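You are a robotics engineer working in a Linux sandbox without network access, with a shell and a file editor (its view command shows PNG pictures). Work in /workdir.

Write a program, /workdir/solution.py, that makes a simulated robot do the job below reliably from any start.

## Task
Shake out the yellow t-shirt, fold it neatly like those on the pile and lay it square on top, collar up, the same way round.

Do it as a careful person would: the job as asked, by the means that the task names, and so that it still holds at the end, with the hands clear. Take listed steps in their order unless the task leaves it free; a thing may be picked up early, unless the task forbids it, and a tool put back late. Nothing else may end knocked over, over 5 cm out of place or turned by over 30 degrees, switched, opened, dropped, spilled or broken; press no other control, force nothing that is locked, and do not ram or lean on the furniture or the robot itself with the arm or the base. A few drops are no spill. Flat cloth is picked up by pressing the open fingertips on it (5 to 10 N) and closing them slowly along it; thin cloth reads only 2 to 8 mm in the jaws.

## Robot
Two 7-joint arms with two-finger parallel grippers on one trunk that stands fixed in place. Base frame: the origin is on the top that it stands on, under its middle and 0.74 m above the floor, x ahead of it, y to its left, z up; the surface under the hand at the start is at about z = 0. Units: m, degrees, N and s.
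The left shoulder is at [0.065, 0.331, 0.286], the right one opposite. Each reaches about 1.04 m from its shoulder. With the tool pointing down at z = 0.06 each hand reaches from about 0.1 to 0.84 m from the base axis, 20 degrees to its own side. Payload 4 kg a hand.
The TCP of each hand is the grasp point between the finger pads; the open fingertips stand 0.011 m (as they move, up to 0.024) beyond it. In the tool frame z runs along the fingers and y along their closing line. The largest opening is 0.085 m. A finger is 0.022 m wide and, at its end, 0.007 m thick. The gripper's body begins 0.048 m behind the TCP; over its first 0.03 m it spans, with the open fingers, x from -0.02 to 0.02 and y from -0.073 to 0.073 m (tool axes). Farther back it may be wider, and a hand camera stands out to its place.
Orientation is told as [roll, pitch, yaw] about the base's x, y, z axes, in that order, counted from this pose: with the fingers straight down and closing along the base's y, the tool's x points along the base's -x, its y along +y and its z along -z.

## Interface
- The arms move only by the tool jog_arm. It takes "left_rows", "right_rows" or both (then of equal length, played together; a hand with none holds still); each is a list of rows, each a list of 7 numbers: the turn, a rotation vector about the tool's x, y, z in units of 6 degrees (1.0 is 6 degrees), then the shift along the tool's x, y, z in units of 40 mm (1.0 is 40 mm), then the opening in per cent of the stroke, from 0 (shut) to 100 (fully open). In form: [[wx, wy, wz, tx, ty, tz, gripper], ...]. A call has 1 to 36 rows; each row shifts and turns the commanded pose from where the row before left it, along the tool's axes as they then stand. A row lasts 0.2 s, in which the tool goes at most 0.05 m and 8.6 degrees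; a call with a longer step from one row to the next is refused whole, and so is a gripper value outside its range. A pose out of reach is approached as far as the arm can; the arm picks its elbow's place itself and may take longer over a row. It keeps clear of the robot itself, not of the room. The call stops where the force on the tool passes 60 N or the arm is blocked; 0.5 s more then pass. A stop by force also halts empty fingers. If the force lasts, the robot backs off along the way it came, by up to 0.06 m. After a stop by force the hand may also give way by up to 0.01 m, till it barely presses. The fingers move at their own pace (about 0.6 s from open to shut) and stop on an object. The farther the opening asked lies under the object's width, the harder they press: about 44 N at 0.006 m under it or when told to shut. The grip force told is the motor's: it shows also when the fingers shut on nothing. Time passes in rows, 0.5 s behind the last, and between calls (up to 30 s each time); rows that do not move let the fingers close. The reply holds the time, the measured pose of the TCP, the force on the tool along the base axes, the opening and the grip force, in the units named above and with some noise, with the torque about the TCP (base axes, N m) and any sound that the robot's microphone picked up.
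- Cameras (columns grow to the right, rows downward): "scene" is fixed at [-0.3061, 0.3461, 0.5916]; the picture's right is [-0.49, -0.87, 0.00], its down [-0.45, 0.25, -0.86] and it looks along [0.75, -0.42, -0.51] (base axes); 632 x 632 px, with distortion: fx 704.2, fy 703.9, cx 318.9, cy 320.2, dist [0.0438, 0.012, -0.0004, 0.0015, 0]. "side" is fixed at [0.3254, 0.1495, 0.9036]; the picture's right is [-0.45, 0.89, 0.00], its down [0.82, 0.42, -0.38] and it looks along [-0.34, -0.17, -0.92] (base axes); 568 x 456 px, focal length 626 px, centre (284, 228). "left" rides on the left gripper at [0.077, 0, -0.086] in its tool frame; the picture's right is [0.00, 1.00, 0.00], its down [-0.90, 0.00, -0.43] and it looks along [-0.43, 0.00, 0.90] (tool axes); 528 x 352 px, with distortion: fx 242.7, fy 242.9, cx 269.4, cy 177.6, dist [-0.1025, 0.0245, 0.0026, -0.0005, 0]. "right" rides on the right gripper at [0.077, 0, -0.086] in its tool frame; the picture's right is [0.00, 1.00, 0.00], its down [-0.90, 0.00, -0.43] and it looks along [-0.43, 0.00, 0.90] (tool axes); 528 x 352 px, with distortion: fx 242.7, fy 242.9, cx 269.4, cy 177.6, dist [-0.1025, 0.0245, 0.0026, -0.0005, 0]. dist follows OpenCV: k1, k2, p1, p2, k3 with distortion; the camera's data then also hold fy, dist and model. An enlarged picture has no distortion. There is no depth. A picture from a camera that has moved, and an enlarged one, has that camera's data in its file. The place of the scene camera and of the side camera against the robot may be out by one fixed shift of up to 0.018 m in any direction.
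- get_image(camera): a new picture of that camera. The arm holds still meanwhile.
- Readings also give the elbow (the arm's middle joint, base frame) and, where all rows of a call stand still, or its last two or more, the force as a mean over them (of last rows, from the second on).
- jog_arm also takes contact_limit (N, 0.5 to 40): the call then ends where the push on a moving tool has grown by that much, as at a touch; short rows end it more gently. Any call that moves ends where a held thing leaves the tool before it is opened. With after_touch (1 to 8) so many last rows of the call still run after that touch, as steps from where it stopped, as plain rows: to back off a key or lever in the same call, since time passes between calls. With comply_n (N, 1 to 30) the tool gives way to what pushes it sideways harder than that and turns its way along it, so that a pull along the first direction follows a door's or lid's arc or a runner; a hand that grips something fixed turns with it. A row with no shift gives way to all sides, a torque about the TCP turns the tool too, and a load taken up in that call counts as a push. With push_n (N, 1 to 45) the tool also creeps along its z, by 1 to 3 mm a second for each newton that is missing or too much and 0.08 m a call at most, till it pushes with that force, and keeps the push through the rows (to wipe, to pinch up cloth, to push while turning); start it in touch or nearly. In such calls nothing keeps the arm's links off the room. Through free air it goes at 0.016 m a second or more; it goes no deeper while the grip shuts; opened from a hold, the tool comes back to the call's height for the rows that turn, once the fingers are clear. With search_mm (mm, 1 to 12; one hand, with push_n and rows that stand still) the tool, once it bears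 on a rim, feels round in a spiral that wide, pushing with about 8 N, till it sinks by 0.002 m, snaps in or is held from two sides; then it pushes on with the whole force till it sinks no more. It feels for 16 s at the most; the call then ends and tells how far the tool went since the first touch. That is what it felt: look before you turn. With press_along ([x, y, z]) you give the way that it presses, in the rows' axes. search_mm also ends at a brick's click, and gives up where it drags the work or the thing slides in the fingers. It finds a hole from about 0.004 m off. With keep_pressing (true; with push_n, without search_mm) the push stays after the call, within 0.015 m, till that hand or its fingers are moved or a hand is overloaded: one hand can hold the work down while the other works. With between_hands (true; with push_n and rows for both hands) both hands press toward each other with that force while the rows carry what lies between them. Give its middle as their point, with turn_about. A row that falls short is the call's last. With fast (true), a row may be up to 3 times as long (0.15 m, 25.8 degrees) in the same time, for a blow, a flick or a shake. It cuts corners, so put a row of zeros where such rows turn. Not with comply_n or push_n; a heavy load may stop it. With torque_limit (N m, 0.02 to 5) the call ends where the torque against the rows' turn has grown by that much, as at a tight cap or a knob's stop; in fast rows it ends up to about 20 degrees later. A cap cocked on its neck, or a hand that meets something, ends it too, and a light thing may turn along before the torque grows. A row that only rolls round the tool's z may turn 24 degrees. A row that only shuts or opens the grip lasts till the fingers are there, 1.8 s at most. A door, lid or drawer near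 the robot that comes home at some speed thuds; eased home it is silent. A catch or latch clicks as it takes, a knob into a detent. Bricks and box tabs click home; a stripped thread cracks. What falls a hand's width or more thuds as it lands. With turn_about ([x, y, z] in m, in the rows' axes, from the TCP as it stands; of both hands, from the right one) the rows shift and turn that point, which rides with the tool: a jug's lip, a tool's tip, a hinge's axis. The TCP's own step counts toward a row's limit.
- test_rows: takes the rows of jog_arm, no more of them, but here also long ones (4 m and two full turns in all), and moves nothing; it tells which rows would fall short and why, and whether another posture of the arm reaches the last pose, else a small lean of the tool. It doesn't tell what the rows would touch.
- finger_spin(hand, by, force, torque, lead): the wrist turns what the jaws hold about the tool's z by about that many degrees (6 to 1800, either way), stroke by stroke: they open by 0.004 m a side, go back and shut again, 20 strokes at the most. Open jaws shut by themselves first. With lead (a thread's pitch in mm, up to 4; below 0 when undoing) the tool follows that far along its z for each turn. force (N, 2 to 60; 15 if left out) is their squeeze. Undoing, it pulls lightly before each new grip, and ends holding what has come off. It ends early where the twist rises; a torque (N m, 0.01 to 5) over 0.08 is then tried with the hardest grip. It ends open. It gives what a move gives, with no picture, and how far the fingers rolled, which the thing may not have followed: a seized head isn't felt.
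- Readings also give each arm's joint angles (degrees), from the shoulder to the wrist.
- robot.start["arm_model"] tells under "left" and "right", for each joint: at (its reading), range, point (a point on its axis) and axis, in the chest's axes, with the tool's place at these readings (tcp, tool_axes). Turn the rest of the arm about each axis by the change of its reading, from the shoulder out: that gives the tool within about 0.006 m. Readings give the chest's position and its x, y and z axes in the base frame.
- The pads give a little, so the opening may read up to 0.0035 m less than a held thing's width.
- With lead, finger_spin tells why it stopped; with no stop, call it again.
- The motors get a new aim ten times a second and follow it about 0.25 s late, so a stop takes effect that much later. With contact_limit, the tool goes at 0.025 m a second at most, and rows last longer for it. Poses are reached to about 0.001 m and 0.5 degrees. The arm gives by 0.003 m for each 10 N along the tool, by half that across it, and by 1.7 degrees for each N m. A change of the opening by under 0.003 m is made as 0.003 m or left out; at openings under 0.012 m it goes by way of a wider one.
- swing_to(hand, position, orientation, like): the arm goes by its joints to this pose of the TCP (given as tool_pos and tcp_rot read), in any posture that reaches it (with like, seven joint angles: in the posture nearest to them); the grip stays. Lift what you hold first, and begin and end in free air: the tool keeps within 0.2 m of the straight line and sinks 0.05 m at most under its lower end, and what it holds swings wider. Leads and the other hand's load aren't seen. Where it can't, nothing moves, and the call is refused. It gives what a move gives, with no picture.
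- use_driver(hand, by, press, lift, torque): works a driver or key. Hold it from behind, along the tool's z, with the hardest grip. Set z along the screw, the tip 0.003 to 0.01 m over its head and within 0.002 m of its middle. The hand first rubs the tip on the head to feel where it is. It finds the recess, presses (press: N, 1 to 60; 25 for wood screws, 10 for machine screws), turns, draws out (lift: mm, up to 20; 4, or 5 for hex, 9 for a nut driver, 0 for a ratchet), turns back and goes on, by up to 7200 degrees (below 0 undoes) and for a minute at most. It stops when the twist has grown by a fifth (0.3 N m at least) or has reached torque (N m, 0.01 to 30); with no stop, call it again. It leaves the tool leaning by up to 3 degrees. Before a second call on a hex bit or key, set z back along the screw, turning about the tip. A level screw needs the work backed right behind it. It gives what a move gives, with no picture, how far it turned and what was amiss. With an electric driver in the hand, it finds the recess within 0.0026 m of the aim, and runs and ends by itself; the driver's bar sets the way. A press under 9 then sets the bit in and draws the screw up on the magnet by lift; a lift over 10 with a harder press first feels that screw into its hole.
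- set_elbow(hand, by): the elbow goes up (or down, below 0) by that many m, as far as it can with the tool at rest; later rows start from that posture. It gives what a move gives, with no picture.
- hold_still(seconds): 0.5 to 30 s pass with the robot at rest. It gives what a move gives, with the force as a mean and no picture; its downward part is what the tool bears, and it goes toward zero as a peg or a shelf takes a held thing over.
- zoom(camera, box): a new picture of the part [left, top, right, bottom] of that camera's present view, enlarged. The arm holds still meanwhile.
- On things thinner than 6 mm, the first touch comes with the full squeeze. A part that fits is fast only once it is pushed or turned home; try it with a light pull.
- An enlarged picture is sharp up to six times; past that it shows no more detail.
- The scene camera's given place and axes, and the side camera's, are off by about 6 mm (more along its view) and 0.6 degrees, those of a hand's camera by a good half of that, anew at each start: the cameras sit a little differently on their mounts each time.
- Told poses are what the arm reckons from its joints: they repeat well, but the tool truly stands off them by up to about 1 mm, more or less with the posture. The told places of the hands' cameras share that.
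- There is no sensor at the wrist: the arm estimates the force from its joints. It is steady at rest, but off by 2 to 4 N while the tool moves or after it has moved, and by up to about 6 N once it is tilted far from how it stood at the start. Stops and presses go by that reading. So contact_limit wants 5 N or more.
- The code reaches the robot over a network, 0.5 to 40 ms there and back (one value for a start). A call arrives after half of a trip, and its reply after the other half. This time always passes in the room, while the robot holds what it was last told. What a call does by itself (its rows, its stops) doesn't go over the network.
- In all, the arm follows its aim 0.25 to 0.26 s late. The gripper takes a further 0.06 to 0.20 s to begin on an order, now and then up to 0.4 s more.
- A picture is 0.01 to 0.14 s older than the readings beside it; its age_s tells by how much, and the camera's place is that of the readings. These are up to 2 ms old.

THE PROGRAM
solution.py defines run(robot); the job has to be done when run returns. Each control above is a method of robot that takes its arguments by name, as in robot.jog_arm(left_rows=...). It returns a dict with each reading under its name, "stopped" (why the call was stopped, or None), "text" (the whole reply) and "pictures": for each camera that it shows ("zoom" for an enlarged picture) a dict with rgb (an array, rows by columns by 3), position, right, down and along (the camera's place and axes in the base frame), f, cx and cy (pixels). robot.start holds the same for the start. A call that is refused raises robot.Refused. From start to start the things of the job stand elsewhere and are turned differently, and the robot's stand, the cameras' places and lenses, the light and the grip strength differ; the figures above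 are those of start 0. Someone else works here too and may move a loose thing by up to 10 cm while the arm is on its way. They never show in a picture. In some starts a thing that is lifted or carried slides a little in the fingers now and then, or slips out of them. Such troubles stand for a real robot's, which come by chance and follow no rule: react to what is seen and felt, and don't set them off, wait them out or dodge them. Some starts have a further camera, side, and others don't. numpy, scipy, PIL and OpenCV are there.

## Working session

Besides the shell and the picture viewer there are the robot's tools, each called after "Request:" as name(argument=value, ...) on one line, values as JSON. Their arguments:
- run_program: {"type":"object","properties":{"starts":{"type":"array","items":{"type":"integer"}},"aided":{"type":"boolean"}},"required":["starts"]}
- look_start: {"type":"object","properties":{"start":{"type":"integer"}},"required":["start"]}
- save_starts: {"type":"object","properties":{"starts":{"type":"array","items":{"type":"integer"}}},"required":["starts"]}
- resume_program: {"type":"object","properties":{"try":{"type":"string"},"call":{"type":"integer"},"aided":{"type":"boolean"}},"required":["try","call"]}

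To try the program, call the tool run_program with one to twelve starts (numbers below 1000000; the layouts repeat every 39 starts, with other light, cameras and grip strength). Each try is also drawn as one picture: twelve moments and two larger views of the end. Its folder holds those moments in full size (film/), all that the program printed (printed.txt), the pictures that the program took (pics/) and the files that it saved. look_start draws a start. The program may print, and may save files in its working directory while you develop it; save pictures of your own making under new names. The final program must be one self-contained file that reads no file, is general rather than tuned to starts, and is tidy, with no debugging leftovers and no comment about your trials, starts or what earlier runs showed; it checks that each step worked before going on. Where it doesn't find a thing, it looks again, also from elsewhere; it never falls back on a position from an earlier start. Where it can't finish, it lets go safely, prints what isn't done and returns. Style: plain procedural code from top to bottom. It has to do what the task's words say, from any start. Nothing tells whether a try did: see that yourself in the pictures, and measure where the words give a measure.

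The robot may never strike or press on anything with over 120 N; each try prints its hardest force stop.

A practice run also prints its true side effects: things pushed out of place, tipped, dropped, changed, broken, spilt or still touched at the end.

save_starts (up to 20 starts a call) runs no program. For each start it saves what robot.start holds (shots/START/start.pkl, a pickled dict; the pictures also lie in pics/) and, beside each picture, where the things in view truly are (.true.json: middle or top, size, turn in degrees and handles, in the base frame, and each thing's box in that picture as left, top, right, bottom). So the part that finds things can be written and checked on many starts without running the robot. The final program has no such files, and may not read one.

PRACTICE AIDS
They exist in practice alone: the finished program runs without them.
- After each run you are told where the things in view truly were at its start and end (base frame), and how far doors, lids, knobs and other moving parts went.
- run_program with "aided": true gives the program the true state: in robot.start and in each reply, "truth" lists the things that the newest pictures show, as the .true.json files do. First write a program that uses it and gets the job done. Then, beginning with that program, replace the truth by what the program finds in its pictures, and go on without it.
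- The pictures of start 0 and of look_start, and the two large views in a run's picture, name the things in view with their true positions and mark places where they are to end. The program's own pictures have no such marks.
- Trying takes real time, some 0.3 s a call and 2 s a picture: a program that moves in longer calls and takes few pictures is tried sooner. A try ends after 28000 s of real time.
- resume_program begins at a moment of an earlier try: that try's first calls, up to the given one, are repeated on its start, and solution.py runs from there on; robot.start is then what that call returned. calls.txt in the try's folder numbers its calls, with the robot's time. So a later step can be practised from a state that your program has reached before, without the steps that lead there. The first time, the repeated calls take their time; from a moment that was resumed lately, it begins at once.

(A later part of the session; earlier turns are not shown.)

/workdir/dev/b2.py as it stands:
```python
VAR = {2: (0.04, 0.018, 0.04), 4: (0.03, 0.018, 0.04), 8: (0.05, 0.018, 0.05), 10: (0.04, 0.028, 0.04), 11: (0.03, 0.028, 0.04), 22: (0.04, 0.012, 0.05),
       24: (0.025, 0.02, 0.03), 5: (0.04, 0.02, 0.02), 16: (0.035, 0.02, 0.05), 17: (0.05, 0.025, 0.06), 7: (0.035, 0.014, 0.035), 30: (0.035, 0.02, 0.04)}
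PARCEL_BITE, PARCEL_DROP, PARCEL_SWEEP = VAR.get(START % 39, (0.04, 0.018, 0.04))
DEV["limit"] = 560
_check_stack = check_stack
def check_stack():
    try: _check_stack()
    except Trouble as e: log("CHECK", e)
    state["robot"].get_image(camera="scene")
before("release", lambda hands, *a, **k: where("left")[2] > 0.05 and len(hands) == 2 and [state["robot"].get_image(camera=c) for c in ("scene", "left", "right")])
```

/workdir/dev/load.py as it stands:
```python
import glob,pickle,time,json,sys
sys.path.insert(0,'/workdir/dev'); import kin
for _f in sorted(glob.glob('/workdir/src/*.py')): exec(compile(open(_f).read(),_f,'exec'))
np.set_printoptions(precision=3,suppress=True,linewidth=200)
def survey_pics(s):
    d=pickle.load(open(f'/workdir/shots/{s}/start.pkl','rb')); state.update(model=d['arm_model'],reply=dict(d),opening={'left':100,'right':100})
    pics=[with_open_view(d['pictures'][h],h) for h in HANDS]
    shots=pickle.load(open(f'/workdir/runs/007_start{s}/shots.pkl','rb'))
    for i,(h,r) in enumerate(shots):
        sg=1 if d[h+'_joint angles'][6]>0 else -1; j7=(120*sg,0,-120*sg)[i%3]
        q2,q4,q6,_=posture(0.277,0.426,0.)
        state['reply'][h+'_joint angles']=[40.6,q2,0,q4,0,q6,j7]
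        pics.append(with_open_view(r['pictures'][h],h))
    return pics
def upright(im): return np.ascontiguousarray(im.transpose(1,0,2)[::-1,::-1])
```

```bash
cd /workdir; ls runs | tail -40; ls runs/013_start2; cat runs/013_start2/log.txt | cut -c1-260 | tail -60; cat dev/o9.py dev/o10.py dev/views.py; ls v
```

```text
011_start13
011_start16
011_start17
011_start2
011_start22
011_start24
011_start4
011_start5
011_start7
011_start8
012_start0
012_start12
012_start17
012_start19
012_start22
012_start23
012_start27
012_start3
012_start30
012_start4
012_start8
012_start9
013_start10
013_start11
013_start16
013_start17
013_start2
013_start22
013_start24
013_start30
013_start4
013_start5
013_start7
013_start8
014_start11
014_start24
014_start25
014_start26
014_start29
014_start4
calls.txt
film
film.png
log.txt
pics
printed.txt
solution.py
view01.pkl
view02.pkl
view03.pkl
view04.pkl
view05.pkl
view06.pkl
view07.pkl
view08.pkl
view09.pkl
view10.pkl
view11.pkl
  205 1034 #75 DONE lay_by_tips
  211 1042 #79 VIEW 5 lay_by_tips 2 area 0.140 ([[0.152, -0.169], [0.184, 0.166], [0.512, 0.21], [0.454, -0.237]], [0.468, -0.076, 0.006], 0.75, 0.037)
  211 1042 #79 hem (array([ 0.17 ,  0.168,  0.142, -0.166]), '0.335') 
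  211 1042 #79 fit [[0, -1], [1, 1]] [ 0.12   0.003 -5.992] 0.052
  211 1042 #79 plan [0.02 0.02 0.   0.   0.   0.   0.   0.   0.   0.  ]
  218 1060 #82 closed l[ 0.198  0.145  0.003 84.997] F[-2.0, 1.5, 12.0] w2.9/12 e0.01 r[   0.173   -0.149    0.004 -274.602] F[-0.3, 0.3, 10.6] w2.0/31 e0.00
  220 1070 #83 PRINT trying again: the fingers did not get hold of the cloth
  220 1070 #83 let go l[ 0.178  0.148  0.119 85.4  ] F[-0.3, 0.2, 0.5] w42.9/0 e0.00 r[   0.154   -0.146    0.119 -275.1  ] F[1.4, -0.4, -0.3] w42.9/0 e0.00
  230 1078 #89 VIEW 6 again 2 area 0.132 ([[0.152, -0.169], [0.184, 0.165], [0.507, 0.211], [0.453, -0.238]], [0.465, -0.075, 0.007], 0.75, 0.037)
  230 1078 #89 hem (array([ 0.185,  0.179,  0.151, -0.153]), '0.334') 
  230 1078 #89 fit [[0, -1], [1, 1]] [ 0.12   0.016 -8.387] 0.067
  230 1079 #89 plan [0.02 0.02 0.   0.   0.   0.   0.   0.   0.   0.  ]
  237 1098 #92 closed l[ 0.217  0.149  0.002 83.932] F[-3.1, -1.1, 14.8] w3.3/10 e0.00 r[   0.188   -0.129    0.003 -275.841] F[-1.6, 1.4, 9.8] w3.3/28 e0.00
  237 1098 #92 pinched l[ 0.217  0.149  0.002 83.932] F[-3.1, -1.1, 14.8] w3.3/10 e0.00 r[   0.188   -0.129    0.003 -275.841] F[-1.6, 1.4, 9.8] w3.3/28 e0.00
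  243 1139 #94 stretched 0.299 l[  0.171   0.075   0.541 180.083] F[2.6, 1.5, -0.5] w3.3/10 e0.00 r[   0.481    0.077    0.542 -179.926] F[-2.0, 0.0, 0.1] w3.3/28 e0.01
  253 1204 #98 release l[  0.177  -0.146   0.012 179.808] F[0.3, 0.4, 1.5] w3.3/10 e0.03 r[   0.472   -0.145    0.011 -180.   ] F[0.0, 0.4, 0.3] w3.3/28 e0.01
  255 1214 #99 DONE lay_by_hem
  270 1231 #107 set_elbow left
  271 1232 #108 VIEW 7 lay_by_hem 4 area 0.165 ([[0.507, -0.17], [0.171, -0.155], [0.173, 0.194], [0.527, 0.19]], [0.349, 0.295, 0.002], 0.9, 0.026)
  271 1232 #108 hem (array([ 0.165, -0.161,  0.499, -0.165]), '0.334') 
  271 1232 #108 fit [[0, -1], [1, 1]] [ 0.338 -0.164 90.374] 0.012
  271 1232 #108 plan [0.01 0.   0.   0.   0.   0.   0.   0.   0.  ]
  283 1260 #112 closed l[ 0.154  0.126  0.003 90.123] F[-1.0, 2.0, 9.1] w3.5/41 e0.02 r[   0.192   -0.142    0.003 -269.399] F[-2.0, 0.2, 10.3] w3.5/18 e0.01
  283 1260 #112 pinched l[ 0.154  0.126  0.003 90.123] F[-1.0, 2.0, 9.1] w3.5/41 e0.02 r[   0.192   -0.142    0.003 -269.399] F[-2.0, 0.2, 10.3] w3.5/18 e0.01
  285 1279 #113 release l[ 0.314  0.13   0.012 90.4  ] F[-0.7, 0.9, -0.8] w3.5/41 e0.03 r[   0.278   -0.143    0.011 -269.9  ] F[-0.9, -0.3, 1.0] w3.5/18 e0.01
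  288 1295 #114 DONE fold_side
  293 1306 #118 VIEW 8 fold_side 2 area 0.131 ([[0.507, -0.171], [0.289, -0.171], [0.271, 0.156], [0.527, 0.188]], [0.348, 0.293, 0.002], 0.72, 0.038)
  293 1306 #118 fit [[0, -1], [1, 1]] [ 0.35  -0.166 85.714] 0.040
  293 1306 #118 fit [[0.0, -1.0], [1.0, 0.103]] [ 0.322 -0.166 88.234] 0.015
  293 1306 #118 plan [0. 0. 0. 0. 0. 0. 0. 0. 0.]
  303 1338 #122 closed l[ 0.519  0.181  0.004 88.   ] F[2.9, 0.3, 7.4] w4.4/41 e0.00 r[  0.466  -0.147   0.003 -91.701] F[2.8, -0.1, 5.1] w3.3/38 e0.06
  303 1338 #122 pinched l[ 0.519  0.181  0.004 88.   ] F[2.9, 0.3, 7.4] w4.4/41 e0.00 r[  0.466  -0.147   0.003 -91.701] F[2.8, -0.1, 5.1] w3.3/38 e0.06
  305 1358 #123 release l[ 0.354  0.186  0.012 88.5  ] F[1.7, 0.6, 1.4] w4.4/40 e0.00 r[  0.387  -0.146   0.012 -91.8  ] F[0.5, -0.8, -0.3] w3.3/38 e0.05
  307 1375 #124 DONE fold_side
  311 1384 #126 VIEW 9 fold_side 1 area 0.090 ([[0.36, -0.167], [0.291, -0.172], [0.246, 0.155], [0.339, 0.193]], [0.348, 0.293, 0.002], 0.52, 0.04)
  311 1384 #126 fit [[0.0, -1.0], [1.0, 0.103]] [ 0.291 -0.173 89.834] 0.048
  311 1384 #126 fit [[0.0, -0.103], [1.0, 0.103]] [ 0.317 -0.174 89.174] 0.012
  311 1384 #126 plan [0.01 0.01 0.01 0.01 0.01 0.01 0.01 0.01 0.01]
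  318 1408 #129 closed l[  0.243  -0.144   0.004 179.094] F[0.4, -1.2, 6.0] w6.4/4 e0.01 r[   0.396   -0.145    0.004 -180.906] F[2.4, -2.4, 10.1] w3.5/41 e0.04
  318 1408 #129 pinched l[  0.243  -0.144   0.004 179.094] F[0.4, -1.2, 6.0] w6.4/4 e0.01 r[   0.396   -0.145    0.004 -180.906] F[2.4, -2.4, 10.1] w3.5/41 e0.04
  322 1444 #130 release l[  0.248   0.259   0.021 179.126] F[2.0, 0.9, 0.3] w3.5/40 e0.03 r[   0.398    0.255    0.017 -180.788] F[0.2, -1.6, 2.6] w3.3/40 e0.03
  324 1461 #131 DONE fold_hem
  327 1464 #133 set_elbow left
  328 1465 #134 VIEW 10 fold_hem 1 area 0.043 ([[0.359, 0.291], [0.281, 0.299], [0.25, 0.162], [0.34, 0.19]], [0.347, 0.289, 0.002], 0.26, 0.043)
  328 1465 #134 fit [[0.0, -0.103], [1.0, 0.103]] [ 0.369 -0.044 98.234] 0.132
  328 1465 #134 fit [[0.23, -0.103], [1.0, 0.103]] [ 0.328 -0.16  89.174] 0.021
  332 1471 #136 set_elbow left
  334 1471 #137 marks [0.055 0.021 0.017 0.023]
  334 1471 #137 pile {'frame': array([ 0.299, -0.373,  0.   ]), 'size': array([0.228, 0.204]), 'height': np.float64(0.056774129755882176)} {'centre': [0.297, -0.37, 0.052], 'yaw': -90.0}
  334 1471 #137 sides [ 0.228 -0.097  0.446  0.098] size [0.219 0.194]
  334 1472 #137 plan [0.02 0.01 0.01 0.01 0.01 0.01 0.1  0.1  0.07 0.05 0.03 0.02 0.01]
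  342 1500 #140 closed l[  0.415   0.245   0.007 179.102] F[-2.0, 4.8, 19.1] w6.8/14 e0.01 r[   0.253    0.251    0.007 -180.447] F[1.0, 3.2, 9.7] w8.8/12 e0.04
  342 1500 #140 pinched l[  0.415   0.245   0.007 179.102] F[-2.0, 4.8, 19.1] w6.8/14 e0.01 r[   0.253    0.251    0.007 -180.447] F[1.0, 3.2, 9.7] w8.8/12 e0.04
  349 1585 #143 set_elbow right
  356 1627 #147 release l[  0.366  -0.293   0.081 269.593] F[1.6, -0.7, -0.3] w6.4/11 e0.03 r[  0.366  -0.452   0.08  -89.9  ] F[0.2, 0.4, 0.9] w7.7/6 e0.02
  359 1650 #148 DONE stack
  362 1654 #150 VIEW 11 stack 1 area 0.046 ([[0.427, -0.338], [0.398, -0.43], [0.253, -0.456], [0.301, -0.362]], [0.392, -0.349, 0.076], 0.26, 0.106)
  362 1654 #150 sides [-0.111 -0.098  0.121  0.1  ] size [0.232 0.198]
  362 1656 #151 TRUTH {'name': 'yellow t-shirt', 'centre': [0.293, -0.374, 0.077], 'corners': [[0.189, -0.469, 0.083], [0.414, -0.465, 0.068], [0.416, -0.271, 0.069], [0.198, -0.28, 0.079]], 'top_z': 0.106, 'own_corners': [[0.427, -0.338, 0.074], [0.398, -0.43
  362 1656 #151 END
# close views of parcels: before and after the carry. args: run dirs
exec(open("dev/views.py").read().split("if __name__")[0])
tiles=[[],[]]
for r in sys.argv[1:]:
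    ds=[load_view(f) for f in sorted(glob.glob(r+"/view*.pkl"))[-4:]]
    for row,tag in enumerate(("fold_hem","stack")):
        d=[d for d in ds if d["tag"]==tag]
        if not d: tiles[row].append(np.zeros((380,380,3),np.uint8)); continue
        d=d[-1]; im=tile(d,half=0.19,px=380,label=r.split("/")[-1]+" "+tag)
        im=np.uint8(np.clip(im*(200/np.percentile(im[...,0],98)),0,255))
        if tag=="stack":
            P=d["truth"]["folded red t-shirt"]; c=placed(np.r_[P["centre"][:2],P["yaw"]],np.array([[1,1],[1,-1],[-1,-1],[-1,1]])*np.array(P["size"][:2])/2)
            cv2.polylines(im,[np.int32((local(np.r_[d["middle"],-90],c)*[1,-1]+0.19)/0.38*380)],True,(255,255,255),1)
        tiles[row].append(im)
n=len(tiles[0]); rows=[]
for a in range(0,n,5):
    for t in tiles: rows.append(np.hstack((t[a:a+5]+[t[0]*0]*5)[:min(n,5)]))
cv2.imwrite("v/a.png",np.vstack(rows)[...,::-1])
# flat, first fold, strip of each run, in the shirt's frame. args: run dirs
exec(open("dev/views.py").read().split("if __name__")[0])
cols=[]
for r in sys.argv[1:]:
    ds=[load_view(f) for f in sorted(glob.glob(r+"/view*.pkl"))]
    k=[i for i,d in enumerate(ds) if d["tag"]=="fold_side"][-2:]
    if len(k)<2: continue
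    t=ds[k[0]-1]["truth"]["yellow t-shirt"]; h=np.array(t["own_corners"])[:2,:2].mean(0); n=np.array(t["neck"][:2]); b=bearing(n-h)
    col=[]
    for d in [ds[k[0]-1],ds[k[0]],ds[k[1]]]:
        places=np.ascontiguousarray(grid(np.r_[h+0.24*unit(b),b-90],0.285,0.0015)[::-1]); im=top_view(d["pictures"],places,d["height"])[0]
        im=np.uint8(np.clip(im*(210/np.percentile(im[...,0],98)),0,255))[10:-10]; cv2.putText(im,r.split("/")[-1]+" z%.3f"%d["truth"]["yellow t-shirt"]["top_z"],(2,12),0,0.45,(255,255,255),1); col.append(im)
    cols.append(np.vstack(col)); print(r,[d["truth"]["yellow t-shirt"]["top_z"] for d in ds[k[0]-1:]])
while len(cols)>5 and len(cols)%5: cols.append(cols[0]*0)
cv2.imwrite("v/a.png",np.vstack([np.hstack(cols[a:a+5]) for a in range(0,len(cols),5)])[...,::-1])
# contact sheet of top views: python3 dev/views.py out run_dir [run_dir...]
import sys, glob, pickle
exec(open("dev/load.py").read())
def load_view(f):
    d = pickle.load(open(f, "rb"))
    for p in d["pictures"]: p["open"] = np.float32(p["open"])
    return d
def tile(d, half=0.36, px=300, label=""):
    places = grid([*d["middle"], -90], half, 2 * half / px)[::-1]   # x up, y left
    places = np.ascontiguousarray(places)
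    img, _ = top_view(d["pictures"], places, d["height"])
    t = d["truth"].get("yellow t-shirt")
    def pix(p):
        q = local(np.r_[d["middle"], -90], np.array(p[:2]))
        return int((q[0] + half) / (2 * half) * px), int((half - q[1]) / (2 * half) * px)
    img = np.ascontiguousarray(img)
    if t:
        for c, col in zip(t["own_corners"], [(255, 0, 0), (0, 0, 255), (0, 255, 255), (255, 0, 255)]):
            cv2.circle(img, pix(c), 4, col, 1)
        cv2.circle(img, pix(t["neck"]), 4, (255, 255, 255), 1)
    cv2.putText(img, label, (2, 12), 0, 0.42, (255, 255, 255), 1)
    return img
def make_view(d):
    state.update({k: v for k, v in d["room"].items()}); state["pile"] = d["pile"]
    places = grid([*d["middle"], 0], 0.45, CELL)
    colours, _, outline, mask = shirt_patch(d["pictures"], places, d["height"], 7)
    return {"pictures": d["pictures"], "places": places, "colours": colours, "mask": mask, "height": d["height"],
            "outline": places[outline[:, 1], outline[:, 0]], "depth": depth_inside(mask, CELL)}
if __name__ == "__main__":
    rows = []
    cols = int(sys.argv[2]); px = int(sys.argv[3])
    tiles = []
    for r in sys.argv[4:]:
        fs = sorted(glob.glob(r + "/view*.pkl")) if not r.endswith(".pkl") else [r]
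        for f in fs:
            d = load_view(f)
            tiles.append(tile(d, px=px, label="%s v%s %s #%d" % (f.split("start")[-1].split("/")[0], f[-6:-4], d["tag"], d["call"])))
        if not r.endswith(".pkl"):
            while len(tiles) % cols: tiles.append(np.zeros_like(tiles[0]))
    while len(tiles) % cols: tiles.append(np.zeros_like(tiles[0]))
    sheet = np.vstack([np.hstack(tiles[i:i + cols]) for i in range(0, len(tiles), cols)])
    cv2.imwrite(sys.argv[1], sheet[..., ::-1])
a.png
b.png
c.png
m_scene0.png
m_scene1.png
o1.png
```

View /workdir/start0/pics/000_scene.png

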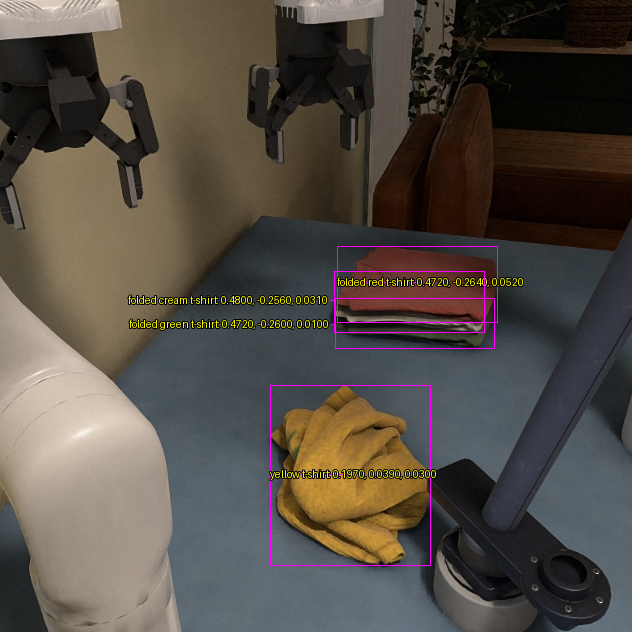

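```bash
cd /workdir; ls -lad --time-style=full-iso runs/01[234]* | awk '{print $6,$7,$9}'; ls runs/014_start11; tail -5 runs/014_start11/log.txt | cut -c1-300; tail -c 1500 solution.py; ls -la --time-style=full-iso solution.py src dev/b2.py
```

```text
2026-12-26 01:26:41.050848385 runs/012_start0
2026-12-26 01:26:33.990848087 runs/012_start12
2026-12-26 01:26:03.762846812 runs/012_start17
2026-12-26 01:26:18.706847442 runs/012_start19
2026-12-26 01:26:39.530848321 runs/012_start22
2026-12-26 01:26:54.054848933 runs/012_start23
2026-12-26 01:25:59.590846636 runs/012_start27
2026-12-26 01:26:21.506847560 runs/012_start3
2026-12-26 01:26:09.418847051 runs/012_start30
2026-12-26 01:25:59.114846616 runs/012_start4
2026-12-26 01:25:58.958846609 runs/012_start8
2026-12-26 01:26:35.534848152 runs/012_start9
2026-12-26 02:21:27.150986987 runs/013_start10
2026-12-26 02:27:23.331002010 runs/013_start11
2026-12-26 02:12:41.582964819 runs/013_start16
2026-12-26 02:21:21.226986737 runs/013_start17
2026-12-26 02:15:37.974972259 runs/013_start2
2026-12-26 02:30:12.039009126 runs/013_start22
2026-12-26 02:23:52.174993104 runs/013_start24
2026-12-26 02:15:22.326971599 runs/013_start30
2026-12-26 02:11:53.714962800 runs/013_start4
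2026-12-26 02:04:26.794943950 runs/013_start5
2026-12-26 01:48:13.062902880 runs/013_start7
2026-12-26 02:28:37.031005119 runs/013_start8
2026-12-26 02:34:01.435018801 runs/014_start11
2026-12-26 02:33:47.771018225 runs/014_start24
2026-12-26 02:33:36.139017734 runs/014_start25
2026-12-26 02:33:55.727018561 runs/014_start26
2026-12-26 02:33:55.443018549 runs/014_start29
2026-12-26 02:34:07.727019067 runs/014_start4
calls.txt
film
film.png
log.txt
pics
printed.txt
rec.pkl
solution.py
  126   96 #75 test_rows 0.55 s {'stopped': None, 'text': 'right hand would fall short: row 1, 2, 3 (row 1: the arm is stretched; short by 0.304 m and 40.0 degrees; no clear posture reaches the last pose from here)', 'right hand would fall short': 'row 1, 2, 3 (row 1: the arm is stretched; short by 
  126   96 #76 test_rows 0.08 s every row is in reach
  129   98 #78 13 l[  0.291   0.127   0.151 228.2  ] F[-0.2, 0.0, -0.2] w85.3/0 e0.04 r[   0.595   -0.009    0.301 -222.6  ] F[-1.1, 0.2, 0.2] w85.3/0 e0.04 [ 22.  14. -23. 123.   7.  44. -97.] [ 39.  50.  33.  32. -25. 103. -65.]
  129   98 #78 TRUTH {'name': 'yellow t-shirt', 'centre': [0.401, 0.138, 0.03], 'corners': [[0.425, 0.035, 0.013], [0.52, 0.14, 0.006], [0.369, 0.234, 0.009], [0.282, 0.199, 0.015]], 'top_z': 0.088, 'own_corners': [[0.321, 0.133, 0.002], [0.399, 0.108, 0.005], [0.416, 0.053, 0.001], [0.32, 0.205, 0.
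  129   98 #78 END
 ("pictures", "truth")}, kk, {x: y for x, y in r.items() if x not in ("pictures", "truth")}))
            return r
    state["robot"] = Rec()
    for i in range(14):
        h = HANDS[rng.integers(2)]
        for _ in range(200):
            g = polar_poses(h, SIDE[h] * rng.uniform(-90, 30), rng.uniform(0.18, 0.7), rng.choice([0.15, 0.15, 0.3, 0.5]), rng.uniform(-130, 130), 100.0)
            if strain(h, g) < 0.02: break
        try: go_to({h: g[None]}, 0.15)
        except Trouble as e: log("trouble", e)
        log(i, hands_text(), q("left").round(), q("right").round())
        for h in HANDS:
            if np.abs(q(h)[[2, 4]]).max() > 35:
                t = state["reply"]["t"]; p = where(h)
                try: swing(h, p); log("reset", h, "%.1f s" % (state["reply"]["t"] - t), q(h).round(), state["reply"]["text"][-200:].replace("\n", "|") if i < 4 else "")
                except robot.Refused as e: pass
        if i % 4 == 0:
            rows = [[0, 0, rng.uniform(-20, 20), rng.uniform(-8, 8), rng.uniform(-8, 8), 0, 100] for _ in range(3)]
            t = time.time(); r = robot.test_rows(left_rows=rows, right_rows=rows[::-1]); log("test_rows %.2f s" % (time.time() - t), {k: v for k, v in r.items() if k not in ("truth",)})
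            rows = [[0, 0, 0.2, 0.05, 0, 0, 100]] * 30
            t = time.time(); r = robot.test_rows(left_rows=rows); log("test_rows %.2f s" % (time.time() - t), r["text"])
        pickle.dump((REC, robot.start["arm_model"]), open("rec.pkl", "wb"))
-rw-r--r-- 1 agent agent   730 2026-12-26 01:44:31.216916607 +0000 dev/b2.py
-rw-r--r-- 1 agent agent 70349 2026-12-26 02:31:45.585947535 +0000 solution.py

src:
total 76
drwxr-xr-x  2 agent agent  4096 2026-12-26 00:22:23.130679968 +0000 .
drwxr-xr-x 10 agent agent  4096 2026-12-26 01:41:22.862885578 +0000 ..
-rw-r--r--  1 agent agent  3317 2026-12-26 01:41:22.901481964 +0000 10_head.py
-rw-r--r--  1 agent agent 16659 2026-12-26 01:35:21.307710772 +0000 20_arms.py
-rw-r--r--  1 agent agent  7681 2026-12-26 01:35:21.307928472 +0000 30_see.py
-rw-r--r--  1 agent agent  7998 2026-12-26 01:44:31.206697060 +0000 40_room.py
-rw-r--r--  1 agent agent  7296 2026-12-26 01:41:22.901247534 +0000 50_shirt.py
-rw-r--r--  1 agent agent 11624 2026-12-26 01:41:22.872395923 +0000 60_handle.py
-rw-r--r--  1 agent agent  8005 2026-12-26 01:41:22.874849245 +0000 70_fold.py
```

```bash
cd /workdir; for s in 2 4 5 8 10 11 16 17 22 24 30; do echo == $s; grep VIEW runs/013_start$s/log.txt | awk '{print $1,$5,$6,$9,$(NF-1),$NF}' | tr '\n' ';'; echo; done; python3 dev/views.py v/a.png 4 420 runs/013_start22/view12.pkl runs/013_start24/view12.pkl runs/013_start4/view04.pkl runs/013_start4/view05.pkl runs/013_start4/view06.pkl runs/013_start24/view13.pkl runs/013_start22/view11.pkl runs/013_start22/view13.pkl
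```

```text
== 2
59 1 None 0.031 0.18, 0.088);85 2 lay_in_line 0.059 0.33, 0.051);137 3 lay_by_tips 0.058 0.34, 0.045);179 4 lay_by_tips 0.108 0.61, 0.029);211 5 lay_by_tips 0.140 0.75, 0.037);230 6 again 0.132 0.75, 0.037);271 7 lay_by_hem 0.165 0.9, 0.026);293 8 fold_side 0.131 0.72, 0.038);311 9 fold_side 0.090 0.52, 0.04);328 10 fold_hem 0.043 0.26, 0.043);362 11 stack 0.046 0.26, 0.106);
== 4
49 1 None 0.028 0.17, 0.088);81 2 lay_in_line 0.067 0.38, 0.039);122 3 lay_by_tips 0.109 0.62, 0.043);168 4 lay_by_tips 0.164 0.89, 0.033);208 5 lay_by_hem 0.174 0.95, 0.026);222 6 again 0.173 0.95, 0.026);239 7 fold_side 0.130 0.73, 0.026);255 8 fold_side 0.097 0.55, 0.032);272 9 fold_hem 0.047 0.29, 0.042);320 10 stack 0.051 0.31, 0.131);
== 5
60 1 None 0.029 0.18, 0.088);96 2 lay_in_line 0.062 0.36, 0.049);137 3 lay_by_tips 0.100 0.58, 0.052);177 4 lay_by_tips 0.148 0.82, 0.033);218 5 lay_by_tips 0.144 0.81, 0.031);
== 8
51 1 None 0.031 0.18, 0.088);78 2 lay_in_line 0.061 0.34, 0.05);133 3 lay_by_tips 0.065 0.37, 0.034);159 4 again 0.065 0.36, 0.034);186 5 again 0.062 0.36, 0.036);223 6 lay_in_line 0.057 0.32, 0.048);264 7 lay_by_tips 0.070 0.4, 0.041);287 8 again 0.072 0.41, 0.041);338 9 lay_by_hem 0.108 0.6, 0.049);348 10 again 0.110 0.6, 0.049);382 11 again 0.110 0.61, 0.049);413 12 lay_in_line 0.067 0.37, 0.039);474 13 lay_in_line 0.072 0.41, 0.042);527 14 lay_in_line 0.062 0.36, 0.038);
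== 10
56 1 None 0.030 0.18, 0.088);95 2 lay_in_line 0.066 0.37, 0.041);151 3 lay_in_line 0.062 0.35, 0.046);203 4 lay_by_tips 0.121 0.68, 0.021);248 5 lay_by_tips 0.159 0.87, 0.028);292 6 lay_by_tips 0.157 0.87, 0.031);332 7 lay_by_hem 0.167 0.91, 0.024);352 8 again 0.162 0.91, 0.024);369 9 fold_side 0.133 0.75, 0.034);385 10 fold_side 0.094 0.55, 0.036);401 11 fold_hem 0.049 0.28, 0.038);432 12 stack 0.053 0.34, 0.1);
== 11
50 1 None 0.030 0.18, 0.088);82 2 lay_in_line 0.064 0.36, 0.042);124 3 lay_by_tips 0.111 0.62, 0.038);157 4 lay_by_tips 0.133 0.74, 0.037);201 5 lay_by_hem 0.169 0.91, 0.025);245 6 lay_by_hem 0.155 0.84, 0.041);281 7 lay_by_tips 0.145 0.78, 0.028);316 8 lay_by_tips 0.139 0.75, 0.031);344 9 lay_in_line 0.072 0.41, 0.048);394 10 lay_by_tips 0.095 0.55, 0.038);443 11 lay_by_tips 0.126 0.7, 0.028);475 12 again 0.126 0.7, 0.028);492 13 again 0.127 0.7, 0.028);522 14 lay_in_line 0.070 0.39, 0.05);
== 16
50 1 None 0.030 0.18, 0.088);81 2 lay_in_line 0.059 0.33, 0.048);128 3 lay_by_tips 0.124 0.69, 0.037);166 4 lay_by_tips 0.146 0.82, 0.056);194 5 again 0.152 0.82, 0.056);360 6 again 0.153 0.82, 0.056);399 7 again 0.150 0.82, 0.056);445 8 again 0.147 0.82, 0.057);485 9 again 0.150 0.81, 0.056);512 10 again 0.149 0.8, 0.056);
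== 17
59 1 None 0.031 0.18, 0.088);92 2 lay_in_line 0.065 0.36, 0.044);132 3 lay_by_hem 0.088 0.48, 0.046);192 4 lay_by_hem 0.131 0.72, 0.049);234 5 lay_by_tips 0.141 0.77, 0.026);254 6 again 0.139 0.77, 0.026);271 7 again 0.140 0.77, 0.026);303 8 lay_in_line 0.071 0.4, 0.043);341 9 lay_by_tips 0.115 0.65, 0.021);382 10 again 0.135 0.74, 0.036);409 11 again 0.133 0.73, 0.036);444 12 lay_in_line 0.063 0.36, 0.058);
== 22
62 1 None 0.030 0.18, 0.088);94 2 lay_in_line 0.051 0.3, 0.051);134 3 lay_by_tips 0.052 0.3, 0.061);178 4 lay_by_tips 0.061 0.35, 0.038);219 5 lay_by_tips 0.084 0.48, 0.03);255 6 lay_by_hem 0.090 0.51, 0.027);295 7 lay_by_hem 0.147 0.82, 0.043);332 8 lay_by_tips 0.126 0.7, 0.036);376 9 lay_in_line 0.052 0.3, 0.044);422 10 lay_by_tips 0.118 0.66, 0.03);486 11 lay_by_tips 0.155 0.85, 0.039);534 12 lay_by_tips 0.160 0.88, 0.024);
== 24
51 1 None 0.029 0.18, 0.088);81 2 lay_in_line 0.058 0.33, 0.043);112 3 lay_in_line 0.067 0.37, 0.05);161 4 lay_by_tips 0.093 0.51, 0.041);201 5 lay_by_tips 0.132 0.72, 0.044);216 6 again 0.130 0.72, 0.044);230 7 again 0.131 0.72, 0.044);257 8 lay_in_line 0.055 0.31, 0.047);296 9 lay_by_tips 0.098 0.54, 0.028);318 10 again 0.098 0.54, 0.028);362 11 lay_by_hem 0.151 0.83, 0.031);402 12 lay_by_tips 0.158 0.85, 0.026);439 13 lay_by_hem 0.168 0.91, 0.024);458 14 fold_side 0.137 0.75, 0.027);474 15 fold_side 0.100 0.56, 0.036);495 16 fold_hem 0.050 0.28, 0.048);524 17 stack 0.046 0.32, 0.108);
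== 30
54 1 None 0.031 0.17, 0.088);100 2 lay_in_line 0.071 0.38, 0.048);143 3 lay_in_line 0.066 0.37, 0.039);186 4 lay_by_tips 0.107 0.59, 0.024);228 5 lay_by_tips 0.133 0.72, 0.036);285 6 lay_by_hem 0.174 0.94, 0.02);308 7 fold_side 0.137 0.74, 0.029);328 8 fold_side 0.094 0.54, 0.028);346 9 fold_hem 0.048 0.28, 0.035);376 10 stack 0.046 0.26, 0.105);Traceback (most recent call last):
  File "/workdir/dev/views.py", line 36, in <module>
    d = load_view(f)
  File "/workdir/dev/views.py", line 5, in load_view
    d = pickle.load(open(f, "rb"))
                    ~~~~^^^^^^^^^
FileNotFoundError: [Errno 2] No such file or directory: 'runs/013_start22/view13.pkl'
```

View /workdir/v/a.png

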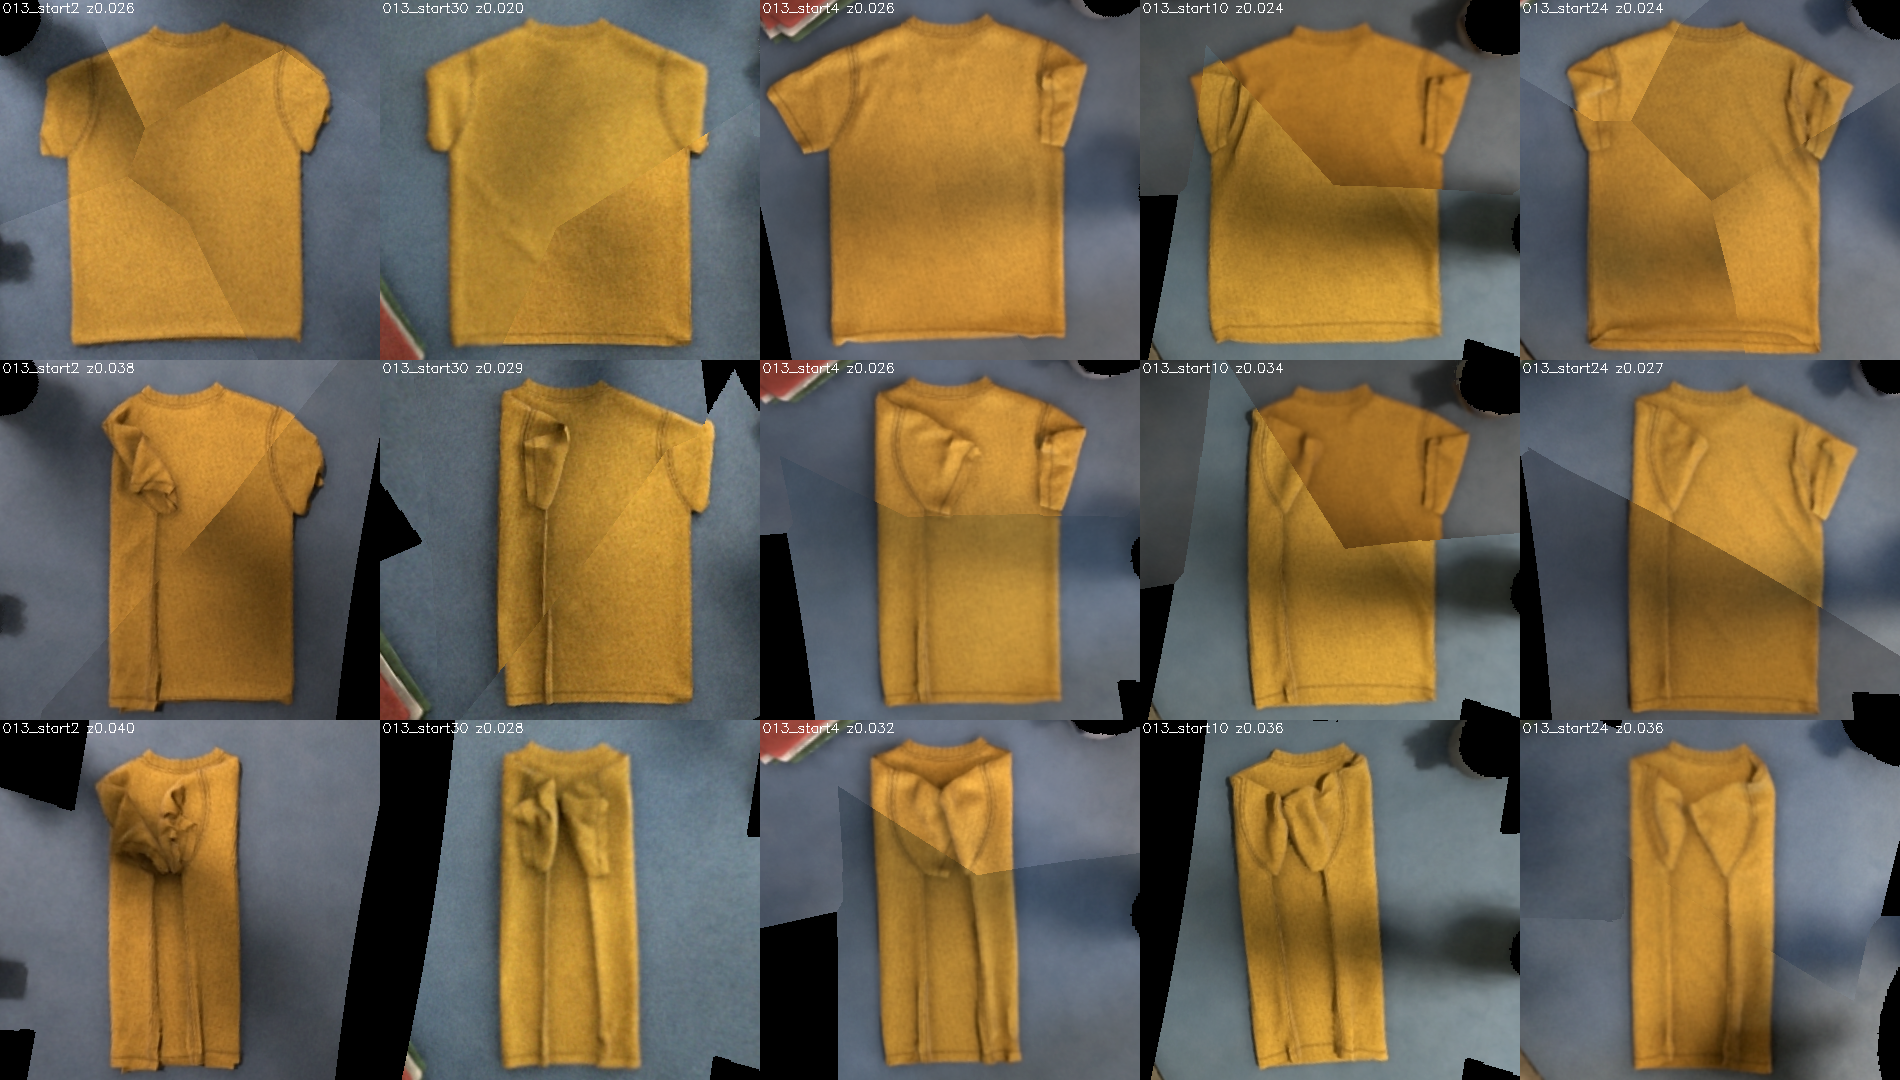

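```bash
cd /workdir; python3 dev/views.py v/a.png 4 420 runs/013_start22/view11.pkl runs/013_start22/view12.pkl runs/013_start24/view11.pkl runs/013_start24/view12.pkl runs/013_start4/view03.pkl runs/013_start4/view04.pkl runs/013_start10/view05.pkl runs/013_start10/view06.pkl; cat runs/013_start30/calls.txt | sed -n 100,150p | cut -c1-150
```

```text
100 266.5 s get_image
101 270.6 s jog_arm
102 272.1 s jog_arm
103 273.6 s jog_arm
104 275.9 s jog_arm
105 276.0 s get_image
106 278.1 s jog_arm
107 278.1 s get_image
108 281.3 s jog_arm
109 285.1 s jog_arm
110 285.1 s get_image
111 289.5 s jog_arm
112 293.3 s jog_arm
113 293.3 s get_image
114 296.1 s jog_arm
115 298.0 s jog_arm
116 300.3 s jog_arm
117 304.5 s jog_arm
118 304.5 s get_image
119 308.5 s jog_arm
120 308.6 s get_image
121 312.4 s jog_arm
122 313.9 s set_elbow
123 317.1 s jog_arm
124 317.1 s get_image
125 319.9 s jog_arm
126 321.8 s jog_arm
127 324.7 s jog_arm
128 328.2 s jog_arm
129 328.3 s get_image
130 333.0 s jog_arm
131 333.0 s get_image
132 335.8 s jog_arm
133 339.5 s jog_arm
134 342.4 s jog_arm
135 345.7 s jog_arm
136 345.7 s get_image
137 348.3 s jog_arm
138 348.3 s get_image
139 352.3 s jog_arm
140 356.3 s jog_arm
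141 356.4 s get_image
142 359.3 s jog_arm
143 362.2 s jog_arm
144 365.5 s jog_arm
145 369.4 s jog_arm
146 369.4 s get_image
147 369.5 s get_image
148 369.5 s get_image
149 371.8 s jog_arm
150 375.5 s jog_arm
```

View /workdir/v/a.png

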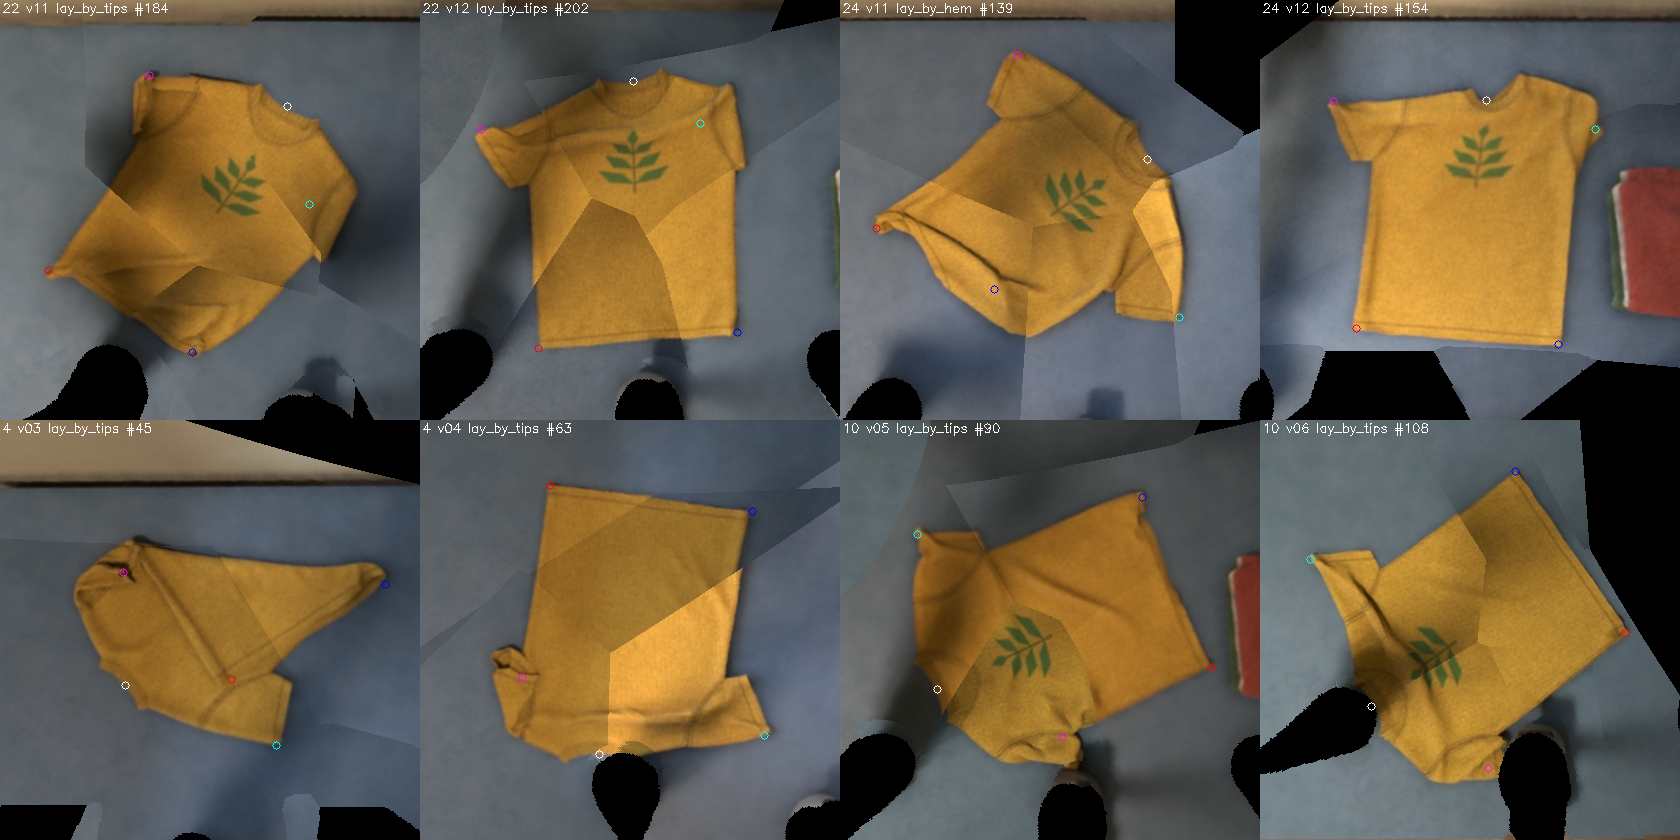

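```bash
cd /workdir; ls runs/013_start30/film runs/013_start30/pics | tail -40; python3 dev/o9.py runs/013_start{2,30,4,10,24}; cp v/a.png v/b.png
```

```text
113_left.json
113_left.png
126_left.json
126_left.png
129_left.json
129_left.png
135_left.json
135_left.png
137_left.json
137_left.png
140_right.json
140_right.png
144_left.json
144_left.png
149_right.json
149_right.png
151_right.json
151_right.png
156_left.json
156_left.png
161_left.json
161_left.png
164_left.json
164_left.png
169_left.json
169_left.png
171_left.json
171_left.png
175_left.json
175_left.png
180_scene.json
180_scene.png
181_left.json
181_left.png
182_right.json
182_right.png
185_left.json
185_left.png
186_scene.json
186_scene.png
```

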